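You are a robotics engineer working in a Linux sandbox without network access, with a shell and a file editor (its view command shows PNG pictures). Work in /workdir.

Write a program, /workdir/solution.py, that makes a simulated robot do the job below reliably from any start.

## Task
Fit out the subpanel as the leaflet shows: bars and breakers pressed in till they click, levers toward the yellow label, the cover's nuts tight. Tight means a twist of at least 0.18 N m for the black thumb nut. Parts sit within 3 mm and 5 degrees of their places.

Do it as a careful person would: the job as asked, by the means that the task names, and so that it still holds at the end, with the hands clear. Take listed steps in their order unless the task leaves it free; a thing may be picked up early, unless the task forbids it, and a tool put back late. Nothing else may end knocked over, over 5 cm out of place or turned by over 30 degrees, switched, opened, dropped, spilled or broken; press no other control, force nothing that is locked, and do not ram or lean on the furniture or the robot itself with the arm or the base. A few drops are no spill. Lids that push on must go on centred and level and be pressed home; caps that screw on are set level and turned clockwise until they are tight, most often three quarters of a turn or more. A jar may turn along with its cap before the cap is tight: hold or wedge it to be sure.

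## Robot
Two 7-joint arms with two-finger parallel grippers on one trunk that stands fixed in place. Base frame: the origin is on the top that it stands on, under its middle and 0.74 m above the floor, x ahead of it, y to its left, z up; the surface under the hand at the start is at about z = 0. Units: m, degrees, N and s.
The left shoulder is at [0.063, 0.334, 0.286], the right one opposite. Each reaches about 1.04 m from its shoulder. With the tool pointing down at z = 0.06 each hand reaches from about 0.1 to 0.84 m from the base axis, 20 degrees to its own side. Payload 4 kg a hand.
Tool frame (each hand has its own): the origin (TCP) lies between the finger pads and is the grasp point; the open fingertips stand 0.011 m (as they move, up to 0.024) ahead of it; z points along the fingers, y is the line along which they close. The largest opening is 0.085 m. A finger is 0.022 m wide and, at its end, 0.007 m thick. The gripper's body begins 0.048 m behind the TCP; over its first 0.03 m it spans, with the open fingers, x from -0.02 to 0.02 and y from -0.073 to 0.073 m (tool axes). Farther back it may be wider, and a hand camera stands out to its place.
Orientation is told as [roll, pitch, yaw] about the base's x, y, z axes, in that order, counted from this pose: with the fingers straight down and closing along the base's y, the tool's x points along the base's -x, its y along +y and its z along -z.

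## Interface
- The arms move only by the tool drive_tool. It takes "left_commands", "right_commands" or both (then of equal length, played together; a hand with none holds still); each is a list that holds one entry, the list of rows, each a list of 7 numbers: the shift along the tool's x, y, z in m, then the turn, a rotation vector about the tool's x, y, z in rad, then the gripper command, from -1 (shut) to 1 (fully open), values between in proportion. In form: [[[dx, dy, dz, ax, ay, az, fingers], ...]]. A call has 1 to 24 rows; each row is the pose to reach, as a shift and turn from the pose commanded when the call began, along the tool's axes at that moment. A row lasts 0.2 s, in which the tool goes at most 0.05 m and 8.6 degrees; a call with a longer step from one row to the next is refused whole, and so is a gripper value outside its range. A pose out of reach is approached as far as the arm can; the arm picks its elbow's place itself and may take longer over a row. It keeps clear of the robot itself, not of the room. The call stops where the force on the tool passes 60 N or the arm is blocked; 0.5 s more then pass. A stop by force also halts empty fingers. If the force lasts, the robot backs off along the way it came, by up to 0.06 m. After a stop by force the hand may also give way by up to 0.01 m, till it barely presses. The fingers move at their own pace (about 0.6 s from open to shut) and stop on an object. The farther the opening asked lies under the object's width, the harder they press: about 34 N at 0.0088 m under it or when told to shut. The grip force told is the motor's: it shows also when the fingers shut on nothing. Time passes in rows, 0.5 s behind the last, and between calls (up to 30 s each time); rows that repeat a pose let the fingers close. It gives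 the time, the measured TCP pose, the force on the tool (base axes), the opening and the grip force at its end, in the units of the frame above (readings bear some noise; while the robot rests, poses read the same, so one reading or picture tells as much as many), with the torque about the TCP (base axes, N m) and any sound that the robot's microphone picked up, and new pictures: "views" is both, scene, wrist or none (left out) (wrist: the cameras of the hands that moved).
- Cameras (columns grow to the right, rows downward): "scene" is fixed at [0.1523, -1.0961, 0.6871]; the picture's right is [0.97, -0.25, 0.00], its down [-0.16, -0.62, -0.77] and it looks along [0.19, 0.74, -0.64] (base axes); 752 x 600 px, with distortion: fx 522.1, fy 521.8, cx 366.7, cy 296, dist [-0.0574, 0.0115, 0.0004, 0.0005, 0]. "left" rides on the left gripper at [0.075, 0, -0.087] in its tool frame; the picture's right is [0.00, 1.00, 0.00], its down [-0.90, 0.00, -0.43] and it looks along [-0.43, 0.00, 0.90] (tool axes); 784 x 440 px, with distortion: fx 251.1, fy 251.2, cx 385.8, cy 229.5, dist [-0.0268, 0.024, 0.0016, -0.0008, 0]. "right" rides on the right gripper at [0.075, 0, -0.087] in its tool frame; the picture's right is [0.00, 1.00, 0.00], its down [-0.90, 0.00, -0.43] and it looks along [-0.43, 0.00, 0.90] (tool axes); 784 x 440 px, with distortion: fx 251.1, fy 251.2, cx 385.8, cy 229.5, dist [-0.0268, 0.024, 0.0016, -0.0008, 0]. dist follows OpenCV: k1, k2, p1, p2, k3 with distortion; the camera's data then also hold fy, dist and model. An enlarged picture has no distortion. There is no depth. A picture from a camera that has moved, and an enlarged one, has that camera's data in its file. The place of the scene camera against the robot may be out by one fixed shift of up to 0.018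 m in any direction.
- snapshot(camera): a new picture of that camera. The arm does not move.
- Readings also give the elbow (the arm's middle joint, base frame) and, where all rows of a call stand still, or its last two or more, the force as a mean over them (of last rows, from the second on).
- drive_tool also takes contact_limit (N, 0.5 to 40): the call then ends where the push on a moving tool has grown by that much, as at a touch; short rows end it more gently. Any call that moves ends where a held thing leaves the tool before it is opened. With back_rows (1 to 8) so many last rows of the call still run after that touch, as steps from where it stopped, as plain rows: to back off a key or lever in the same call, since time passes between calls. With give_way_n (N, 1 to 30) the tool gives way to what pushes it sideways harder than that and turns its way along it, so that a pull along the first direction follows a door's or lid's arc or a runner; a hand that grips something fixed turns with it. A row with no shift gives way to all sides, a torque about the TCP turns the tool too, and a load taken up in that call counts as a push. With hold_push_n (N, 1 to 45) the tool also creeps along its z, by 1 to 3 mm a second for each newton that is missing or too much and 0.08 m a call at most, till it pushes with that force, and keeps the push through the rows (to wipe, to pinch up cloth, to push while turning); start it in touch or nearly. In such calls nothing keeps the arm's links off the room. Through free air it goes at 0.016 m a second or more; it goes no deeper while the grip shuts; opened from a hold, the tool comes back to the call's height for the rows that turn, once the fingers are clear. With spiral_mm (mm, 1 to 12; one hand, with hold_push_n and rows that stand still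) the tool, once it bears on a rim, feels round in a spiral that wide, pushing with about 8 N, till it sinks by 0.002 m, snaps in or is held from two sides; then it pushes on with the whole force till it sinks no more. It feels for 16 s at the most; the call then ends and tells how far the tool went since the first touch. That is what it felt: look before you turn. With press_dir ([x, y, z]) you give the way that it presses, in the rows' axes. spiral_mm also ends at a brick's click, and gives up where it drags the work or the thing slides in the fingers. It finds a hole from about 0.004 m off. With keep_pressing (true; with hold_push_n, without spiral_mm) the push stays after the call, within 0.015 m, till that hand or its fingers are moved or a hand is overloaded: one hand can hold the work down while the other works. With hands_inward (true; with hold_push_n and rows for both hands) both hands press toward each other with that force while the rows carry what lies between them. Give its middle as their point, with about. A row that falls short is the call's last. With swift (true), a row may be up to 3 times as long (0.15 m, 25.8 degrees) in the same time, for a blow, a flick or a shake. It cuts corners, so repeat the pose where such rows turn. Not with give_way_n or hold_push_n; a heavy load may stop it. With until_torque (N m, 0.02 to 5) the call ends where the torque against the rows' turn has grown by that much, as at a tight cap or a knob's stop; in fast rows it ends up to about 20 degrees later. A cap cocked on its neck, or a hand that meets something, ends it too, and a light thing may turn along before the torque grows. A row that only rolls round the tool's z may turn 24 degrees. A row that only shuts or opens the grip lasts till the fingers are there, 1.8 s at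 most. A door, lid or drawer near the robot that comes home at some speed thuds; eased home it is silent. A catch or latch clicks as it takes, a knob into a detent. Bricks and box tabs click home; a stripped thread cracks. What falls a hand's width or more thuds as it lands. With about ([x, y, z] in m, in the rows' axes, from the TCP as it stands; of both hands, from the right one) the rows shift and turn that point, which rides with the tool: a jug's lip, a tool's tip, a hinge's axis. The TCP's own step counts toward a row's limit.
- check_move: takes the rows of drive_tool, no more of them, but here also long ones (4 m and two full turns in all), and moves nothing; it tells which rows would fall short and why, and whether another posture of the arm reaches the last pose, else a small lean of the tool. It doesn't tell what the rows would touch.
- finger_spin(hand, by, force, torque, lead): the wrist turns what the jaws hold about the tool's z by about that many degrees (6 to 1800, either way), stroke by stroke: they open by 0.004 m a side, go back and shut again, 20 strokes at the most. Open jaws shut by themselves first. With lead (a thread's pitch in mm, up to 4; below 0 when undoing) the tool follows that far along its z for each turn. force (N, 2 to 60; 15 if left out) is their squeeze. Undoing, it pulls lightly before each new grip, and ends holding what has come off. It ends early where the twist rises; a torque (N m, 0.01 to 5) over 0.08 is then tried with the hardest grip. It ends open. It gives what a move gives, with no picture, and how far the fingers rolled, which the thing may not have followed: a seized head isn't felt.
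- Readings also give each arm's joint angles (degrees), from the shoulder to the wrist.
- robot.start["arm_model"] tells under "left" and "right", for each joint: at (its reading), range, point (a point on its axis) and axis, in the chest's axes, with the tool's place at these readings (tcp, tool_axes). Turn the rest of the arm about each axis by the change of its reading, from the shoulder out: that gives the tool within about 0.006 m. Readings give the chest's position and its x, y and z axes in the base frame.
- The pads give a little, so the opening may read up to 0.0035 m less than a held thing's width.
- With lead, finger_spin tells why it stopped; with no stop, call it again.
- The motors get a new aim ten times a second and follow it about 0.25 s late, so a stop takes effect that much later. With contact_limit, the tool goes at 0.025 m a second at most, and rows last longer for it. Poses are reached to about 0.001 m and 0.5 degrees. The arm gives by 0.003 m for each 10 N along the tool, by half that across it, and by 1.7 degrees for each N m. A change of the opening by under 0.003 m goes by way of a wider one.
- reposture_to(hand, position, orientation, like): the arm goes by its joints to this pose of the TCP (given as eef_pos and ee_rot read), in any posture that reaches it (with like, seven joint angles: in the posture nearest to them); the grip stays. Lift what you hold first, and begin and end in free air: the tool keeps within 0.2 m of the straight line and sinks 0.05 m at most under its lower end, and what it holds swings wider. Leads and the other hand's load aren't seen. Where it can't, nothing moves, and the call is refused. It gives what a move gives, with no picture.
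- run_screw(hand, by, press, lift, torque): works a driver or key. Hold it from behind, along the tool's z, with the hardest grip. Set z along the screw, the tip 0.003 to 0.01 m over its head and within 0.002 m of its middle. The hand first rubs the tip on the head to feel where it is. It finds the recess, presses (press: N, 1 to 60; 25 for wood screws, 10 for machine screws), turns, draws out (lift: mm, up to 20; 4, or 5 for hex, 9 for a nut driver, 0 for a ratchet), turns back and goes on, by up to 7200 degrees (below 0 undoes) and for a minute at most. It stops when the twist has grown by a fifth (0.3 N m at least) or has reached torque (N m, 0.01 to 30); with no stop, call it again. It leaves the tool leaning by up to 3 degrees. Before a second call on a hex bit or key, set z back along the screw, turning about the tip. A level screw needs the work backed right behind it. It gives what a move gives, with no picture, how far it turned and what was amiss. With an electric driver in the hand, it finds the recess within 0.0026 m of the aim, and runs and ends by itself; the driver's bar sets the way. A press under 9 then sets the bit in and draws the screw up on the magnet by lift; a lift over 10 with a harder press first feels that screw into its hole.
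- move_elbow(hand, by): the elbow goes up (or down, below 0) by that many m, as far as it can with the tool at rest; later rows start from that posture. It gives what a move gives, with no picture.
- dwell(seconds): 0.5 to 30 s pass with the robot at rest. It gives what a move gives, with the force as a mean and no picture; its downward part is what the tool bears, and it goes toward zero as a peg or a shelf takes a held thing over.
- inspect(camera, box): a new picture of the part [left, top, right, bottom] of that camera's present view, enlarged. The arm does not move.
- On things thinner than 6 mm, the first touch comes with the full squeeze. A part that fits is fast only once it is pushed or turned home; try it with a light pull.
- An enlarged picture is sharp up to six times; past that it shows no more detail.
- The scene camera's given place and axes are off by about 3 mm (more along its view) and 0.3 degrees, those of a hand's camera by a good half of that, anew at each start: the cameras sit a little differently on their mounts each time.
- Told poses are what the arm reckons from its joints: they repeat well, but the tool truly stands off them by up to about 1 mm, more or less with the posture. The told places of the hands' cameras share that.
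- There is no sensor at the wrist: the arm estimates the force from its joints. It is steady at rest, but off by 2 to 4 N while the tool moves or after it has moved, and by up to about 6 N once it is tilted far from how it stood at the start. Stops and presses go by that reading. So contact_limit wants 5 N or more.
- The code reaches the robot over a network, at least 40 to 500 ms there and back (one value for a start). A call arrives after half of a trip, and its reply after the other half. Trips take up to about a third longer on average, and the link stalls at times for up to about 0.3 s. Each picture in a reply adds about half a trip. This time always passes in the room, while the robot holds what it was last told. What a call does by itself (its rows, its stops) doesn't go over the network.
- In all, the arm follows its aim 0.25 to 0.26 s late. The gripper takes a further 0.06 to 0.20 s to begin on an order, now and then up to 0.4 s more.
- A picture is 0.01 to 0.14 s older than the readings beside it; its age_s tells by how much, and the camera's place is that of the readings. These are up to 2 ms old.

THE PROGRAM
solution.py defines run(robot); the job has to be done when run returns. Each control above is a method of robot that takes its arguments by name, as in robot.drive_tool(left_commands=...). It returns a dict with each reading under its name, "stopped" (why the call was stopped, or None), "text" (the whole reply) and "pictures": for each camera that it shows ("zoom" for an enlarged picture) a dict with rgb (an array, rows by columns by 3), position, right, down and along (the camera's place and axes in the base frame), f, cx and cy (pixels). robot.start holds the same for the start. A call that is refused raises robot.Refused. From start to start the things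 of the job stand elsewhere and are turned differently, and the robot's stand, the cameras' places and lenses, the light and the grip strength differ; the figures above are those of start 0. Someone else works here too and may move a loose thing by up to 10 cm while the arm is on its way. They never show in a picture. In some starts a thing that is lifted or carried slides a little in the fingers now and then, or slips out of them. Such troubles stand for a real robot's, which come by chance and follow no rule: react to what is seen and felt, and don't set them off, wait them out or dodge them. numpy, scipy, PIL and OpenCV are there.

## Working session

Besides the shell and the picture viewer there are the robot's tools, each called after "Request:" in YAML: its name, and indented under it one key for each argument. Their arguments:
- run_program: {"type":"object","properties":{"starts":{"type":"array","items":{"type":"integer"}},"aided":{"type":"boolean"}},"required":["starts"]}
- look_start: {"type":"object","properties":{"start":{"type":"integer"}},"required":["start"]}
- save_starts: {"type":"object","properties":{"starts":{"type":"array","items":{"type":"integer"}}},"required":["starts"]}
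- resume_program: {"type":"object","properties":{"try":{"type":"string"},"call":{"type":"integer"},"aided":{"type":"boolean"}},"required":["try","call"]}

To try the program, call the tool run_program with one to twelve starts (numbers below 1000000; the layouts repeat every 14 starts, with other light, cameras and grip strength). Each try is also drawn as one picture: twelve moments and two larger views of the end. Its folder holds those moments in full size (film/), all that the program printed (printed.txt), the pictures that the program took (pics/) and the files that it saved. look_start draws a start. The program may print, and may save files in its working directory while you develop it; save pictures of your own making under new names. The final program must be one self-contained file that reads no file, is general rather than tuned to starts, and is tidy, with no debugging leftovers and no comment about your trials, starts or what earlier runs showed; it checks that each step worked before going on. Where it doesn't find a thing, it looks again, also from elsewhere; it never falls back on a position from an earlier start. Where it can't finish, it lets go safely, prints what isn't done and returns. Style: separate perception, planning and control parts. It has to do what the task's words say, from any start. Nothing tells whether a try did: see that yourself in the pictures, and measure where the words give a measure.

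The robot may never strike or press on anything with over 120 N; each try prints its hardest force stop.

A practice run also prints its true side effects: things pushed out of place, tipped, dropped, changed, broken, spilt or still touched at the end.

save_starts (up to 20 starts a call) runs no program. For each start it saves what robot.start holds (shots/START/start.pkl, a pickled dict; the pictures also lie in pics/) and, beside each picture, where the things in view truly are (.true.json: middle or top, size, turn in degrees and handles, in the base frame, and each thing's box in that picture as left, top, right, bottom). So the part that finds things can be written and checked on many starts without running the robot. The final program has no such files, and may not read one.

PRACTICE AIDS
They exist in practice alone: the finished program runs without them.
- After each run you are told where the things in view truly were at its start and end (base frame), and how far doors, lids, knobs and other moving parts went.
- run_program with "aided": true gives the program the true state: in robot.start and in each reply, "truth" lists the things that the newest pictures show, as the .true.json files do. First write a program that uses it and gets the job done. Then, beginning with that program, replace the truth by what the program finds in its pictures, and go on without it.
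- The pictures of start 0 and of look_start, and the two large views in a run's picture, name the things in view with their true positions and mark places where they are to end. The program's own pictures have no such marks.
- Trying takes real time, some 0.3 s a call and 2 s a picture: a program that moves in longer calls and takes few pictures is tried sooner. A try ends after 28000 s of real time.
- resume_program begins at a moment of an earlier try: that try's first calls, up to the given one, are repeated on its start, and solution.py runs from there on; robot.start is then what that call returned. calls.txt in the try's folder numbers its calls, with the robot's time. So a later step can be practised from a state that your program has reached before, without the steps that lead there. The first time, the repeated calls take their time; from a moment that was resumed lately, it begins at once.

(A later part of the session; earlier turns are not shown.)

```bash
cd /workdir; cat src/35_track.py; cat dev/held2.py; cat dev/rec.py
```

```text
# ======================================================================================================================
# Perception: following things closely
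# ======================================================================================================================

def calibrate(pictures, housing, others):
    """Fit the housing and the camera's place on its hand together, from pictures taken with the hand turned about.

    Each picture alone shows the housing off by the camera's own error, which turns with the hand: that gives a first guess.
    """
    pictures[0].fix[:] = 0
    fits = [settle_on([picture], housing.shape, [housing.pose], others, reach=14, turn_reach=3) for picture in pictures]
    equations = np.vstack([fit.score ** 2 * np.c_[np.eye(3, 2), -picture.told[:3, :3], fit.pose[:3, 3] - TABLE_LEVEL * UP]
                           for fit, picture in zip(fits, pictures)] + [0.1 * np.eye(3, 6, 2)])
    x, y, *pictures[0].fix[:3] = np.linalg.lstsq(equations[:, :5], equations[:, 5], rcond=None)[0]
    guess = standing(x, y, TABLE_LEVEL, yaw_of(max(fits, key=lambda fit: fit.score).pose))
    return refine(pictures, housing.shape, guess, spreads(5, 5, 0.01, 0.01, 0.01, 3), others,
                  reaches=(3, 2, 1, 0.7, 0.6), camera_spread=spreads(2, 2, 3, 0.3, 0.3, 0.3))


def refit_housing(picture, housing, others, point):
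    """The housing as it stands now, most exact at the given point."""
    def from_guess(pose):
        return refine([picture], housing.shape, pose, spreads(2, 2, 0.7, 0.1, 0.1, 0.7), others, frame(point))

    fit = from_guess(housing.pose)
    if fit.score < 0.7:
        wide = from_guess(vote([picture], housing.shape, housing.pose, twists(x=(12, 1.5), y=(12, 1.5), rz=(4, 0.5)), others).pose)
        fit = wide if wide.score > fit.score + 0.05 else fit
    return fit


def refit_resting(pictures, part, others):
    """A loose part from close by. Where it is not clear how it lies, the other ways are tried too."""
    kind, picture = part.kind, pictures[-1]
    found = seen_again(picture, part, others)
    if len(pictures) > 1:
        return judged(picture, kind, refine(pictures, kind.shape, found.pose, spreads(3, 3, 3, 0.1, 0.1, 3), others), others)
    rivals = []
    if found.score < 0.85:
        rivals.append(judged(picture, kind, settle_on([picture], kind.shape, [found.pose], others, reach=28), others))
    if kind is not COVER and (found.score < 0.6 or kind is NUT):
        rivals.append(part_on_ray(picture, kind, picture.project(carry(found.pose, kind.patches.mean(0))), kind.rests, others))
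    return max([found, *rivals], key=lambda thing: thing.score + 0.04 * (thing is found))


def refit_held(picture, shape, hold, others):
    """A part's pose in the tool's frame. It can slide between the pads and turn about the line along which they close."""
    tool = picture.tool
    fit = refine([picture], shape, tool @ hold, spreads(0.7, 0.7, 0.4, 0.5, 0.8, 0.8), others, tool)
    grid = twists(x=(10, 1), z=(9, 1.5), ry=(15, 1.5))
    slid = refine([picture], shape, vote([picture], shape, tool @ hold, grid, others, tool).pose,
                  spreads(2, 0.7, 2, 0.5, 4, 1), others, tool)
    fit = slid if slid.score > fit.score + 0.07 else fit
    return Fit(inverse(tool) @ fit.pose, fit.score)
from held import *
def old(picture, shape, holds, others): return refit_held(picture, shape, holds[-1], others)
def new(picture, shape, holds, others, bonus=0.07):
    tool = picture.tool
    fits = [refine([picture], shape, tool @ hold, spreads(0.7, 0.7, 0.4, 0.5, 0.8, 0.8), others, tool) for hold in holds]
    slid = []
    for sunk in (0, 2.5, 5, 7.5):
        guess = vote([picture], shape, tool @ shift(z=sunk * MM) @ holds[0], twists(x=(7, 0.5), ry=(12, 1)), others, tool)
        slid.append(refine([picture], shape, guess.pose, spreads(1, 0.7, 1, 0.5, 2, 1), others, tool, reaches=(1.5, 1, 0.7, 0.6)))
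    def merit(f):
        d = inverse(tool) @ f.pose @ inverse(holds[0])
        return f.score - 0.012 * math.hypot(np.linalg.norm(d[[0, 2], 3]) / MM, np.degrees(rotation_vector(d[:3, :3])[1]) / 2) - 0.03 * max(0, -d[2, 3] / MM - 1)
    fit = max(fits + slid, key=merit)
    return Fit(inverse(tool) @ fit.pose, fit.score)
if __name__ == '__main__':
  rng = np.random.default_rng(0); res = {}
  for pat in sys.argv[1:]:
    for name, kind, pics in carries(pat):
        if len(pics) < 2: continue
        h0 = pics[0].state['hold'][0]; p = pics[1]
        true = new(p, kind.shape, [h0], bodies_of(p.state)).pose
        line = '%s %-14s true %s' % (name[9:], kind.name, short(true @ inverse(h0)))
        for k in range(3):
            tw = np.array([rng.uniform(-3, 3) * MM, 0, rng.uniform(1, 6) * MM, 0, np.radians(rng.uniform(-5, 5)), 0]) * (k > 0)
            prior = inverse(frame(tw[:3], rotation(tw[3:]))) @ true if k else h0
            line += ' ||'
            for f in (old, new):
                holds = [prior]; t0 = time.time()
                for p in pics[:2]: holds = [prior, f(p, kind.shape, holds, bodies_of(p.state)).pose]
                e = inverse(true) @ holds[-1]; err = (abs(np.linalg.norm(e[:2, 3])) / MM, e[2, 3] / MM, tilt_of(e))
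                res.setdefault((f.__name__, k > 0), []).append(err + (time.time() - t0,))
                line += ' %4.1f %4.1f %4.1f |' % err
        print(line, flush=True)
  for k, v in res.items(): v = np.abs(v); print(k, v.mean(0).round(2), (v[:, 0] > 1).mean().round(2))


import pickle, time
_n = [0]
_calls = [0]
_link = [None]
def fmt(P):
    return '[%.1f %.1f %.1f | %s]' % (*(P[:3, 3] * 1000), ' '.join('%.1f' % v for v in Rotation.from_matrix(P[:3, :3]).as_euler('xyz', degrees=True)))
def log(*a):
    print('%4.0f c%d' % (_link[0].readings['time_s'] if _link[0] else 0, _calls[0]), *a, flush=True)
_pic0 = Arm.picture
def _picture(self, corner, size):
    p = _pic0(self, corner, size)
    _n[0] += 1
    p.number = _n[0]
    with open('p%03d.pkl' % _n[0], 'wb') as f:
        pickle.dump(dict(jpg=cv2.imencode('.webp', p.rgb[..., ::-1], [cv2.IMWRITE_WEBP_QUALITY, 96])[1], position=p.told[:3, 3], right=p.told[:3, 0], down=p.told[:3, 1], along=p.told[:3, 2], f=p.focal[0], cx=p.centre[0], cy=p.centre[1], fix=p.fix.copy(), tool=p.tool, width=self.width, side=self.side, time=self.link.readings['time_s'], state=_state()), f)
    return p
Arm.picture = _picture
_fitter = [None]
KINDS = dict(RED=RED, YELLOW=YELLOW, BLUE=BLUE, DOUBLE=DOUBLE, GROUND_BAR=GROUND_BAR, NEUTRAL_BAR=NEUTRAL_BAR, GROMMET=GROMMET, NUT=NUT, COVER=COVER)
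def _kn(k): return [n for n, v in KINDS.items() if v is k][0]
def _state():
    f = _fitter[0]; t = f.table
    return dict(housing=t.housing and t.housing.pose.copy(), leaflet=t.leaflet.pose.copy(), parts=[(_kn(p.kind), p.pose.copy()) for p in t.parts], done=len(STEPS) - len(f.steps),
                held=f.held and (_kn(f.held.kind), f.held.pose.copy()), hold=f.hold and tuple(f.hold), span=t.span, label=f.label_known, placed=f.placed,
                fix=[(a.camera_fix.copy(), a.calibrated) for a in f.arms], arm=f.arm.side)
_init0 = Fitter.__init__
def _init(self, robot):
    _init0(self, robot); _fitter[0] = self; _link[0] = self.link
Fitter.__init__ = _init
_call0 = Link.call
def _call(self, control, **a):
    try:
        r = _call0(self, control, **a)
    finally:
        _calls[0] += 1
    if r.get('stopped') or r.get('heard'):
        s = a.get('hand') or ('left' if 'left_commands' in a else 'right')
        log('    ', control, a.get('contact_limit', ''), 'stopped:', str(r.get('stopped'))[:70], '| heard:', r.get('heard'), '| F', r.get(s + '_force'), 'z %.1f' % (r[s + '_eef_pos'][2] / MM), 'w %.1f' % (r[s + '_gripper_width'] / MM), r.get('fingers rolled', ''))
    return r
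Link.call = _call
def _wrap(owner, name, say):
    f0 = globals()[name] if owner is None else getattr(owner, name)
    def f(*a, **k):
        t0 = time.process_time()
        r = f0(*a, **k)
        s = say(r, *a, **k)
        if s: log(s, '(%.1fs)' % (time.process_time() - t0) if time.process_time() - t0 > 1 else '')
        return r
    if owner is None: globals()[name] = f
    else: setattr(owner, name, f)
_wrap(None, 'find_housing', lambda r, *a: 'housing %s %.2f' % (fmt(r.pose), r.score))
_wrap(None, 'find_leaflet', lambda r, *a: 'leaflet %s %.2f' % (fmt(r.pose), r.score))
_wrap(None, 'find_parts', lambda r, pics, *a: 'find p%d ' % pics[-1].number + ''.join('\n        %s %s %.2f' % (t.kind.name, fmt(t.pose), t.score) for t in r))
_wrap(None, 'calibrate', lambda r, pics, *a: 'calib p%d %s %.2f fix %s %s' % (pics[-1].number, fmt(r.pose), r.score, (pics[0].fix[:3] / MM).round(1), np.degrees(pics[0].fix[3:]).round(2)))
_wrap(None, 'label_evidence', lambda r, *a: 'label %.2f' % r)
_wrap(None, 'refit_housing', lambda r, p, h, *a: '   housing p%d %s %.2f' % (p.number, fmt(inverse(h.pose) @ r.pose), r.score))
_wrap(None, 'refit_resting', lambda r, ps, part, *a: '   resting p%d %s d %s %.2f' % (ps[-1].number, fmt(r.pose), fmt(inverse(part.pose) @ r.pose), r.score))
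_wrap(None, 'refit_held', lambda r, p, shape, hold, *a: '   held p%d %s %.2f' % (p.number, fmt(r.pose @ inverse(hold)), r.score))
_wrap(Planner, 'transfer', lambda t, self, kind, seat: '== %s %s' % (kind.name, t and (t.arm.side, fmt(t.part.pose), 'seat' if t.place is None else 'relay ' + fmt(t.place), 'hold %.0f cost %.0f' % (t.hold.cost, t.cost))))
_wrap(Fitter, 'press', lambda r, self, seat: '   press %s at %s' % (r, fmt(inverse(self.table.housing.pose @ seat) @ self.arm.pose @ self.hold.pose)))
_wrap(Fitter, 'pick', lambda r, self, part, hold: '   picked w %.1f (%.1f) off %s' % (self.arm.width / MM, hold.width / MM, fmt(self.hold.pose @ inverse(hold.pose))))
_wrap(Fitter, 'seen_in_seat', lambda r, self, *a: '   in seat p%d %s' % (_n[0], fmt(r)))
_wrap(Planner, 'strokes', lambda s, self, *a: 'strokes %s' % (s and (s.arm.side, s.hold.lean, s.first, s.arc, round(s.cost)),))
_wrap(Arm, 'stroke', lambda r, self, poses, sq, *a: '   stroke %s %d %s F%s T%s w%.1f g%.0f' % (r, len(poses), fmt(self.pose), self.reading('force'), self.reading('ft_torque'), self.width / MM, self.reading('finger_force')))
_adv0 = Fitter.advance
def _advance(self, *a):
    with open('state%04d.pkl' % _calls[0], 'wb') as f: pickle.dump(dict(_state(), room=self.table.room, n=_n[0], start={k: v for k, v in self.link.robot.start.items() if k != 'pictures'}), f)
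    return _adv0(self, *a)
Fitter.advance = _advance
```

```bash
cd /workdir; cat src/15_models.py src/17_kinds.py src/20_fit.py
```

```text
# The housing's frame: x along the row of slots, left to right as seen from the yellow label, which is on the -y wall.
SLOT_PITCH, RIM_HEIGHT, STUD_TOP = 25.4, 71.0, 87.0
STUDS = ((-134.2, -74.0), (134.2, 74.0))


def housing_shape():
    solids = [box('board', 340, 224, (0, 20)), box('grey', 309, 193, (20, 24)), box('black', 211.5, 76, (24, 29.3))]
    for side, (x, y) in zip((-1, 1), STUDS):
        ends = (side * 155.1, side * 151.1)
        for material, wall, notch in (('grey', (20, 70.7), (20, 44.1)), ('rim', (70.7, RIM_HEIGHT), (44.1, 44.4))):
            solids += [box(material, 310.2, (side * 97.1, side * 93.1), wall), box(material, ends, 31, notch),
                       box(material, ends, (15.5, 93.1), wall), box(material, ends, (-93.1, -15.5), wall)]
        solids += [drum('grey', x, y, 18.2, (24, 70.7)), drum('rim', x, y, 18.2, (70.7, RIM_HEIGHT)),
                   drum('steel', x, y, 6, (RIM_HEIGHT, STUD_TOP - 1)),
                   box('black', 211.5, (side * 38, side * 43.1), (24, 38)),
                   box('black', 117.3, (side * 55.45, side * 76.75), (24, 33.8))]
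    for i in range(9):
        x = (i - 4) * SLOT_PITCH
        solids.append(box('black', (x - 0.8, x + 0.8), 76, (29.3, 36)))
    for i in range(8):
        x, y = (i - 3.5) * SLOT_PITCH, 10 * (-1) ** i
        solids.append(box('copper', (x - 7, x + 7), (y - 14.3, y + 14.3), (29.3, 29.55)))
    return Shape(solids, 5)


def cover_shape():
    solids = []
    for side, (x, y) in zip((-1, 1), STUDS):
        solids += [box('plate', 310, (side * 26.2, side * 97), (0, 3)), box('plate', (side * 103.5, side * 155), 52.4, (0, 3)),
                   box('black', 69, (side * 55.5, side * 66.5), (3, 21)), drum('black', x, y, 7.6, (2.9, 3.05))]
    return Shape(solids, 4)


def breaker_shape(colour, poles=1):
    """The lever is toward -y."""
    extra = (poles - 1) * SLOT_PITCH
    solids = [box('black', 22.6 + extra, 74.6, (0, 9)), box('black', 24.5 + extra, 75, (9, 40)),
              box(colour, 24.3 + extra, 49.8, (40, 55)), box('white', 19.2, (4.5, 19.7), (55, 55.1)),
              box('black', 12.2 + extra, (-16.7, -9.7), (55, 65))]
    solids += [drum('brass', (i - (poles - 1) / 2) * SLOT_PITCH, -31.4, 7.1, (40, 40.5)) for i in range(poles)]
    return Shape(solids, 2.5)


def bar_shape(base, strip, screws, sides=None):
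    solids = [drum(screws, (i - 3.5) * 12.1, 0, 5.6, (23.2, 24)) for i in range(8)]
    for material, length, width, low, high in ((base, 110, 14, 0, 14.5), (strip, 98.3, 8.4, 14.5, 23.2)):
        if sides:
            solids.append(box(sides, length, width, (low, high - 0.1)))
        solids.append(box(material, length, width, (high - 0.1 if sides else low, high)))
    return Shape(solids, np.array([3, 0.7, 1.5]))


def grommet_shape():
    cheeks = [box('black', (side * 2.55, side * 7.6), 40.2, (0, 30)) for side in (-1, 1)]
    rings = [box('black', (side * 7.6, side * 8.3), 16, (8, 22)) for side in (-1, 1)]
    return Shape(cheeks + rings + [box('black', 5.1, 30, (4.5, 30))], 1.5)


def nut_shape():
    return Shape([drum('black', 0, 0, 26.1, (7.5, 21)), drum('brass', 0, 0, 12, (0, 7.5))], 1.5)


def leaflet_shape():
    """The card, with its origin in the middle of the lower edge and y up its slope."""
    return Shape([box('white', 420, (0, 328), (-2, 0))], 12)


def leaflet_pose(x, y, yaw):
    return standing(x, y, 0, yaw) @ turn('x', 54)


HOUSING, LEAFLET = housing_shape(), leaflet_shape()
MAST_FOOT = Shape([drum('grey', 0, 0, 104, (0, 60)), box('black', (-110, 76), 52, (0, 106))], 20)

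# The gripper, in the tool's frame.
FULL_OPENING = 0.0853
CAMERA_ON_TOOL = frame((0.075, 0, -0.087), Rotation.from_matrix([[0, -0.903, -0.429], [1, 0, 0], [0, -0.429, 0.903]]).as_matrix())


def fingertip(opening):
    """How far the fingertips stand ahead of the TCP."""
    return (math.sqrt(57.5 ** 2 - (37 - (FULL_OPENING - opening) / MM / 2) ** 2) - 33) * MM


@functools.cache
def gripper_shape(opening_mm, camera=True, pad=0.0):
    """The gripper at an opening; `pad` makes it thicker all round."""
    inner, tip = opening_mm / 2, fingertip(opening_mm * MM) / MM

    def part(width, y, z):
        return box('hand', width + 2 * pad, (min(y) - pad, max(y) + pad), (min(z) - pad, max(z) + pad))

    solids = [part(30, (-22, 22), (-60, -45)), part(30, (-40, 40), (-95, -60)), drum('hand', 0, 0, 76, (-160, -95))]
    for s in (-1, 1):
        solids += [part(22, (s * inner, s * (inner + 7)), (tip - 37.5, tip)),
                   part(16, (s * (inner + 7), s * (inner + 12.5)), (tip - 38, tip - 6)),
                   part(27, (s * inner, s * (inner + 18)), (tip - 42, tip - 37.5)),
                   part(30, (s * inner, s * (inner + 31)), (tip - 54, tip - 42))]
        for share in (0.2, 0.5, 0.8):
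            y, z = inner + 7 + share * (6 - inner), tip - 45 + share * (-33 - tip)
            solids.append(part(39, (s * (y - 9), s * (y + 9)), (z - 9, z + 9)))
            y, z = inner + 25 + share * (33 - inner), tip - 50 + share * (-28 - tip)
            solids.append(part(16, (s * (y - 9), s * (y + 9)), (z - 9, z + 9)))
    if camera:
        solids += [box('hand', (63, 94), 32, (-113, -77)), box('hand', (-55, -30), 30, (-118, -77)),
                   box('hand', (30, 79), 96, (-172, -126))]
    return Shape(solids, 7)



# A grip closes along the thing's y, turned by `facing`, on faces `width` apart; the fingertips pass `centre` by `bite`.
Grip = collections.namedtuple('Grip', 'centre facing width bite')
ALONG_X, ALONG_Y, ALONG_Z = turn('z', 90), np.eye(4), turn('x', 90)


class Kind:
    """What is known of a sort of part beforehand. Lengths are given in millimetres.

    `mark` is the colour that gives it away and `patches` are where that shows. `grips` serve for fitting it and
    `spare_grips` for moving it about. `tumbles` are the turns from upright in which it can lie, in groups: the later
    the group, the more trips it can take to right it. `turns` are those in which it fits its seat. It begins to engage
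    `lead_in` over its seat, and is lowered that far `aside` of its neighbour.
    """

    def __init__(self, name, shape, mark, patches, grips, spare_grips=(), tumbles=(), turns=(0, 180), clicks=False,
                 lead_in=0, aside=0, thread=0):
        self.name, self.shape, self.mark, self.turns, self.clicks = name, shape, mark, turns, clicks
        self.patches, self.lead_in, self.aside, self.thread = np.array(patches) * MM, lead_in * MM, aside * MM, thread * MM
        self.grips, self.spare_grips = ([Grip(np.array(c) * MM, facing, w * MM, b * MM) for c, facing, w, b in group]
                                        for group in (grips, spare_grips))
        self.rest_groups = [[self.resting(turn(*tumble)) for tumble in group] for group in ([('x', 0)], *tumbles)]
        self.rests = sum(self.rest_groups, [])

    def resting(self, pose):
        middle = carry(pose, self.shape.middle)
        return shift(-middle[0], -middle[1], -carry(pose, self.shape.points)[:, 2].min()) @ pose

    def rest_of(self, pose):
        """The rest that is most like the way a part so posed lies."""
        return max(self.rests, key=lambda rest: rest[2, :3] @ pose[2, :3] + 2 * rest[2, 2] * pose[2, 2] - rest[2, 2] ** 2)

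    def better_rests(self, rest):
        return sum(itertools.takewhile(lambda group: not any(other is rest for other in group), self.rest_groups), [])

    def nearest_alike(self, pose, earlier):
        """Of the poses in which the part looks the same as in this one, the nearest to an earlier pose."""
        alike = (pose @ turn('z', degrees) for degrees in (range(360) if self.thread else self.turns))
        return min(alike, key=lambda other: angle_between(other, earlier))


def breaker_kind(colour, poles=1):
    across = 24.5 + (poles - 1) * SLOT_PITCH
    return Kind(f'{colour} breaker', breaker_shape(colour, poles), colour, [(0, -3, 50)], [((0, 0, 48), ALONG_Y, 49.8, 7)],
                [((0, 0, 42), ALONG_X, across, 10), ((0, 0, 22), ALONG_X, across, 8), ((0, 0, 22), ALONG_Y, 75, 8)],
                [[('y', 90), ('y', -90), ('x', 90), ('x', -90)]], turns=(0,), clicks=True, lead_in=9, aside=1.5)


def bar_kind(name, patches, *materials):
    return Kind(name, bar_shape(*materials), materials[0], [(x, 0, 14) for x in patches], [((0, 0, 19), ALONG_Y, 8.4, 2.5)],
                [*(((x, 0, 9), ALONG_Y, 14, 4) for x in (0, -30, 30)), *(((x, 0, 12), ALONG_Z, 24, 3) for x in (-30, 30))],
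                [[('y', 90), ('y', -90)], [('x', 90)]], clicks=True, lead_in=5)


RED, YELLOW, BLUE, DOUBLE = breaker_kind('red'), breaker_kind('yellow'), breaker_kind('blue'), breaker_kind('green', 2)
GROUND_BAR = bar_kind('green bar', (-50, 0, 50), 'green', 'copper', 'steel')
NEUTRAL_BAR = bar_kind('white bar', (0,), 'pale', 'pale', 'shade', 'shade')
GROMMET = Kind('grommet', grommet_shape(), 'black', [(0, 0, 15)], [((0, 0, 22), ALONG_X, 15, 6.5)], [((0, 0, 17), ALONG_Y, 40, 6)],
               [[('y', 90), ('x', 90), ('x', -90)], [('x', 180)]], lead_in=31)
NUT = Kind('thumb nut', nut_shape(), 'black', [(0, 0, 14)], [((0, 0, 14), turn('z', yaw), 26, 3) for yaw in range(0, 180, 15)], (),
           [[('y', 51)], [('y', 90)], [('y', 180)]], turns=range(0, 360, 30), lead_in=13, thread=6)
COVER = Kind('cover', cover_shape(), 'plate', [(0, 0, 3)], [((0, y, 12), ALONG_Y, 11, 6) for y in (-61, 61)], lead_in=24)
THREAD_PITCH, TABLE_LEVEL, TABLE_WIDTH = 1 * MM, -0.5 * MM, 1.245

# The leaflet's steps: each part with its seat in the housing's frame (millimetres).
ROW = (RED, YELLOW, BLUE, RED, BLUE, YELLOW)
STEPS = [(GROUND_BAR, (0, -66.1, 32)), (NEUTRAL_BAR, (0, 66.1, 32)), (DOUBLE, (-3 * SLOT_PITCH, 0, 30)),
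         *((kind, ((i - 1.5) * SLOT_PITCH, 0, 30)) for i, kind in enumerate(ROW)),
         (GROMMET, (-153.1, 0, 41)), (GROMMET, (153.1, 0, 41)), (COVER, (0, 0, 71.8)),
         *((NUT, (x, y, 75)) for x, y in STUDS)]


class Thing:
    """Something on the table, where it was last seen."""

    def __init__(self, shape, pose, kind=None, score=0.0):
        self.shape, self.pose, self.kind, self.score = shape, pose, kind, score

    @property
    def middle(self):
        return carry(self.pose, self.shape.middle)

    @property
    def corners(self):
        return carry(self.pose, self.shape.corners)

    @property
    def level(self):
        return carry(self.pose, self.shape.points)[:, 2].min()


class Table:
    """All that has been seen. Until the leaflet is found, a slope across the whole table stands in for it."""

    def __init__(self):
        self.housing, self.parts, self.span, self.room = None, [], (-0.9, 0.9), np.empty((0, 3))
        self.mast = Thing(MAST_FOOT, np.eye(4))
        self.leaflet = Thing(Shape([box('white', 2000, (0, 328), (-2, 0))], 50), leaflet_pose(0.48, 0, -90))

    def holds(self, point):
        return 0.02 < point[0] < 0.64 and self.span[0] < point[1] < self.span[1]

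    def things(self, without=()):
        return [t for t in (self.housing, self.leaflet, self.mast, *self.parts) if t is not None and t not in without]

    def bodies(self, without=()):
        return [(t.shape, t.pose) for t in self.things(without)]

# ======================================================================================================================
# Perception: pictures, and models fitted to their edges
# ======================================================================================================================

class Picture:
    """One picture from a hand's camera. `fix` corrects the told camera pose; the gripper hides a part of the view."""

    def __init__(self, data, fix, tool, opening):
        self.rgb = np.asarray(data['rgb'])
        self.smooth = cv2.GaussianBlur(self.rgb, (0, 0), 0.7)
        axes = np.array([data['right'], data['down'], data['along']], float).T
        self.told = frame(data['position'], Rotation.from_matrix(axes).as_matrix())
        self.focal = np.array([data['f'], data.get('fy', data['f'])], float)
        self.centre = np.array([data['cx'], data['cy']], float)
        self.size = np.array(self.rgb.shape[1::-1])
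        self.fix, self.tool = fix, tool
        self.hand = [(gripper_shape(round(opening / MM), camera=False, pad=1.5), tool)]

    @property
    def pose(self):
        return nudged(self.told, self.fix, self.told)

    @property
    def eye(self):
        return self.pose[:3, 3]

    def project(self, points, pose=None):
        local = carry(inverse(self.pose if pose is None else pose), points)
        return self.centre + self.focal * local[..., :2] / np.maximum(local[..., 2:], 1e-3)

    def rays(self, pixels):
        flat = (np.asarray(pixels, float).reshape(-1, 2) - self.centre) / self.focal
        return unit(np.c_[flat, np.ones(len(flat))]) @ self.pose[:3, :3].T

    def on_level(self, pixels, z):
        """Where the pixels' rays meet the level z."""
        rays = self.rays(pixels)
        return self.eye + rays * ((z - self.eye[2]) / np.minimum(rays[:, 2], -1e-3))[:, None]

    def holds(self, pixels, border=2):
        return ((pixels > border) & (pixels < self.size - 1 - border)).all(-1)

    def shown(self, bodies):
        """A mask of the pixels in which any of these bodies, or the hand, should show."""
        pixels = np.stack(np.meshgrid(*(np.arange(1.5, n, 4) for n in self.size)), -1)
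        depth = cast([*bodies, *self.hand], self.eye, self.rays(pixels))[0].reshape(pixels.shape[:2])
        mask = cv2.dilate(np.isfinite(depth).astype(np.uint8), np.ones((3, 3), np.uint8))
        return cv2.resize(mask, tuple(self.size.tolist()), interpolation=cv2.INTER_NEAREST) > 0

    def logs(self):
        return np.ascontiguousarray(np.log(self.smooth + np.float32(8)).transpose(2, 0, 1))

    def coolness(self):
        """About zero on wood, higher on white, grey and black, lower in the shadows on wood."""
        cool = self.logs[2] - self.logs[0]
        return cool - np.percentile(cool, 25)

    def colours(self):
        """Masks of the colours that tell the parts apart."""
        red, green, blue = self.logs
        bright = self.smooth.max(2) / np.percentile(self.smooth.max(2), 80)
        masks = {'red': (red - green > 0.8) & (green - blue < 0.5), 'green': (green - red > 0.05) & (2 * green - red - blue > 0.35) & (green > blue),
                 'blue': (blue - green > 0.15) & (blue - red > 0.4),
                 'yellow': (green - blue > 0.65) & (red - green < 0.42 * (green - blue)) & (bright > 0.4)}
        dark = (bright < 0.15) | ((bright < 0.4) & (self.coolness > 0))
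        return {**masks, 'black': dark & ~np.any(list(masks.values()), 0), 'pale': (self.coolness > 0.25) & (bright > 0.4)}


def sample(image, pixels):
    pixels = pixels.astype(np.float32)
    return cv2.remap(image, pixels[..., 0], pixels[..., 1], cv2.INTER_LINEAR, borderMode=cv2.BORDER_REPLICATE).astype(np.float32)


def cast(bodies, eye, rays):
    """The depth and material that each ray meets first among (shape, pose) pairs."""
    depth, material = np.full(len(rays), np.inf), np.full(len(rays), TABLE)
    for shape, pose in bodies:
        found, kind = shape.cast(carry(inverse(pose), eye), rays @ pose[:3, :3])
        material, depth = np.where(found < depth, kind, material), np.minimum(found, depth)
    return depth, material


class Outline:
    """The edge points of a posed shape that a picture should show, each with the change of colour across it."""

    LEAST_CONTRAST = 45

    def __init__(self, picture, shape, pose, others=()):
        self.picture, eye = picture, picture.eye
        local, tangents = shape.edges(carry(inverse(pose), eye))
        index = np.flatnonzero(picture.holds(picture.project(carry(pose, local)), 3))
        points = carry(pose, local[index])
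        reach = np.linalg.norm(points - eye, axis=1)
        rays = unit(points - eye)
        bodies = [(shape, pose), *others, *picture.hand]
        seen = cast(bodies, eye, rays)[0] > reach - 0.4 * MM
        across = np.cross(rays, tangents[index] @ pose[:3, :3].T)
        seen &= np.linalg.norm(across, axis=1) > 0.25
        index, points, reach, rays, across = index[seen], points[seen], reach[seen], rays[seen], unit(across[seen])
        steps = np.array([-2.2, -0.3, 0.3, 2.2])[:, None, None] / picture.focal[0]
        sides = cast(bodies, eye, unit(rays + steps * across).reshape(-1, 3))[1].reshape(4, -1)
        change = PALETTE[sides[2]] - PALETTE[sides[1]]
        keep = (sides[0] == sides[1]) & (sides[2] == sides[3]) & (sides != HAND).all(0)
        keep &= np.linalg.norm(change, axis=1) > self.LEAST_CONTRAST
        self.index, self.sides, self.change = index[keep], sides[1:3, keep], unit(change[keep])
        self.local, points = local[self.index], points[keep]
        self.pixels = picture.project(points)
        self.along = unit(picture.project(points + 1e-4 * tangents[self.index] @ pose[:3, :3].T) - self.pixels)
        aside = (picture.project(points + 1e-4 * across[keep]) - self.pixels) / 1e-4
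        normal = self.along[:, ::-1] * (1, -1)
        self.normal = normal * np.sign((normal * aside).sum(1))[:, None]
        self.scale = float(np.median(np.abs((normal * aside).sum(1)))) if len(points) else 1.0

    def __len__(self):
        return len(self.local)

    def profiles(self, reach):
        """How steeply the colour changes in the expected way, at offsets (pixels) across each edge point."""
        step = max(0.5, reach / 30)
        offsets = np.arange(-math.ceil(reach / step) - 2, math.ceil(reach / step) + 3) * step
        line = self.pixels[:, None] + offsets[:, None] * self.normal[:, None]
        colour = sum(sample(self.picture.smooth, line + k * self.along[:, None]) for k in (-1.5, 0, 1.5)) / 3
        level = (colour * self.change[:, None]).sum(2)
        span = 2 if step < 0.8 else 1
        slope = level[:, 2 + span:level.shape[1] - 2 + span] - level[:, 2 - span:-2 - span]
        return offsets[2:-2], slope

    def strength(self, slope):
        """Slopes as shares from 0 to 1, high only at the steepest place around."""
        around = cv2.dilate(slope.astype(np.float32), np.ones((1, 9), np.uint8))
        return np.clip(slope / np.maximum(around, 1e-3), 0, 1) ** 3 * np.clip((slope - 3) / 22, 0, 1)

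    def match(self, reach):
        """The offset of the best edge within reach of each point, and a weight for it."""
        offsets, slope = self.profiles(reach)
        peaks = np.zeros_like(slope)
        peaks[:, 1:-1] = np.where((slope[:, 1:-1] >= slope[:, :-2]) & (slope[:, 1:-1] > slope[:, 2:]), slope[:, 1:-1], 0)
        best = np.clip((np.sqrt(np.maximum(peaks, 0)) * np.exp(-0.5 * (offsets / reach) ** 2)).argmax(1), 1, len(offsets) - 2)
        rows = np.arange(len(best))
        a, b, c = slope[rows, best - 1], slope[rows, best], slope[rows, best + 1]
        fine = np.clip((c - a) / np.maximum(2 * (2 * b - a - c), 1e-6), -0.5, 0.5)
        return offsets[best] + fine * (offsets[1] - offsets[0]), np.clip((peaks[rows, best] - 4) / 25, 0, 1)

    def offsets(self, pose, camera=None):
        """How far (pixels) the edge points move across their edges with another pose of the thing or the camera."""
        return ((self.picture.project(carry(pose, self.local), camera) - self.pixels) * self.normal).sum(1)


# A pose, and the share of the edges expected there that were found.
Fit = collections.namedtuple('Fit', 'pose score')


def twists(**ranges):
    """A grid of twists; each of x, y, z (mm) and rx, ry, rz (degrees) is given as (reach, step)."""
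    axes = []
    for name, size in zip(('x', 'y', 'z', 'rx', 'ry', 'rz'), spreads(1, 1, 1, 1, 1, 1)):
        reach, step = ranges.get(name, (0, 1))
        axes.append(np.arange(-int(reach / step), int(reach / step) + 1) * step * size)
    return np.stack(np.meshgrid(*axes), -1).reshape(-1, 6)


def spreads(x, y, z, rx, ry, rz):
    return np.r_[np.array([x, y, z]) * MM, np.radians([rx, ry, rz])]


def vote(pictures, shape, pose, grid, others=(), pivot=None):
    """The best of the poses that the grid's twists lead to, by the edges that each would explain."""
    pivot = frame(carry(pose, shape.middle)) if pivot is None else pivot
    total, count = np.zeros(len(grid)), 0
    for picture in pictures:
        outline = Outline(picture, shape, pose, others)
        if len(outline) < 5:
            continue
        slopes = np.stack([outline.offsets(nudged(pose, 1e-4 * e, pivot)) for e in np.eye(6)], 1) / 1e-4
        thin = max(1, len(outline) // 300)
        moved = slopes[::thin] @ grid.T
        offsets, slope = outline.profiles(min(np.abs(moved).max() + 2, 150))
        step = offsets[1] - offsets[0]
        blur = max(2, round(1.2 * MM * outline.scale / step))
        strength = cv2.dilate(outline.strength(slope)[::thin], np.ones((1, blur | 1), np.uint8))
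        strength = cv2.GaussianBlur(strength, (0, 0), sigmaX=0.5 * blur + 0.3, sigmaY=0.01)
        cells = np.clip(np.round((moved - offsets[0]) / step), 0, len(offsets) - 1).astype(np.int32)
        total += np.take_along_axis(strength, cells, 1).sum(0) * thin
        count += len(outline)
    return Fit(nudged(pose, grid[total.argmax()], pivot), total.max() / (count + 10)) if count else Fit(pose, 0.0)


def refine(pictures, shape, pose, spread, others=(), pivot=None, reaches=(2.5, 1.5, 0.8, 0.6), camera_spread=None):
    """Draw the pose onto the pictures' edges, sought within each of `reaches` (mm) in turn.

    `spread` tells how far the pose may stray. With `camera_spread`, the correction that the pictures share is fitted too.
    """
    pivot = frame(carry(pose, shape.middle)) if pivot is None else pivot
    state, score = np.zeros(6), 0.0
    if camera_spread is not None:
        state, spread = np.r_[state, pictures[0].fix], np.r_[spread, camera_spread]
    for reach in reaches:
        outlines = [o for o in (Outline(p, shape, nudged(pose, state[:6], pivot), others) for p in pictures) if len(o) >= 5]
        if not outlines:
            return Fit(pose, 0.0)

        def moved(s):
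            cameras = [nudged(o.picture.told, s[6:], o.picture.told) if len(s) > 6 else None for o in outlines]
            return np.concatenate([o.offsets(nudged(pose, s[:6], pivot), c) for o, c in zip(outlines, cameras)])

        slopes = np.stack([moved(state + 1e-5 * e) for e in np.eye(len(state))], 1) / 1e-5
        reach_px = [max(2.0, reach * MM * o.scale) for o in outlines]
        found, weight = (np.concatenate(v) for v in zip(*[o.match(r) for o, r in zip(outlines, reach_px)]))
        width = np.concatenate([np.full(len(o), r) for o, r in zip(outlines, reach_px)])
        noise = np.concatenate([np.full(len(o), 1.0 + 0.3 * MM * o.scale) for o in outlines])
        change = np.zeros(len(state))
        for narrow in (1.0, 0.6, 0.4, 0.4):
            w = weight / (1 + ((found - slopes @ change) / (narrow * width)) ** 2) ** 2 / noise ** 2
            normal = slopes.T @ (w[:, None] * slopes) + np.diag(spread ** -2.0)
            change = np.linalg.solve(normal, slopes.T @ (w * found) - state / spread ** 2)
        state = state + change
        if camera_spread is not None:
            pictures[0].fix[:] = state[6:]
        hit = np.abs(found - slopes @ change) < noise
        score = float((np.minimum(1.5 * weight, 1) * hit).sum() / (len(hit) + 5))
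    return Fit(nudged(pose, state[:6], pivot), score)
```

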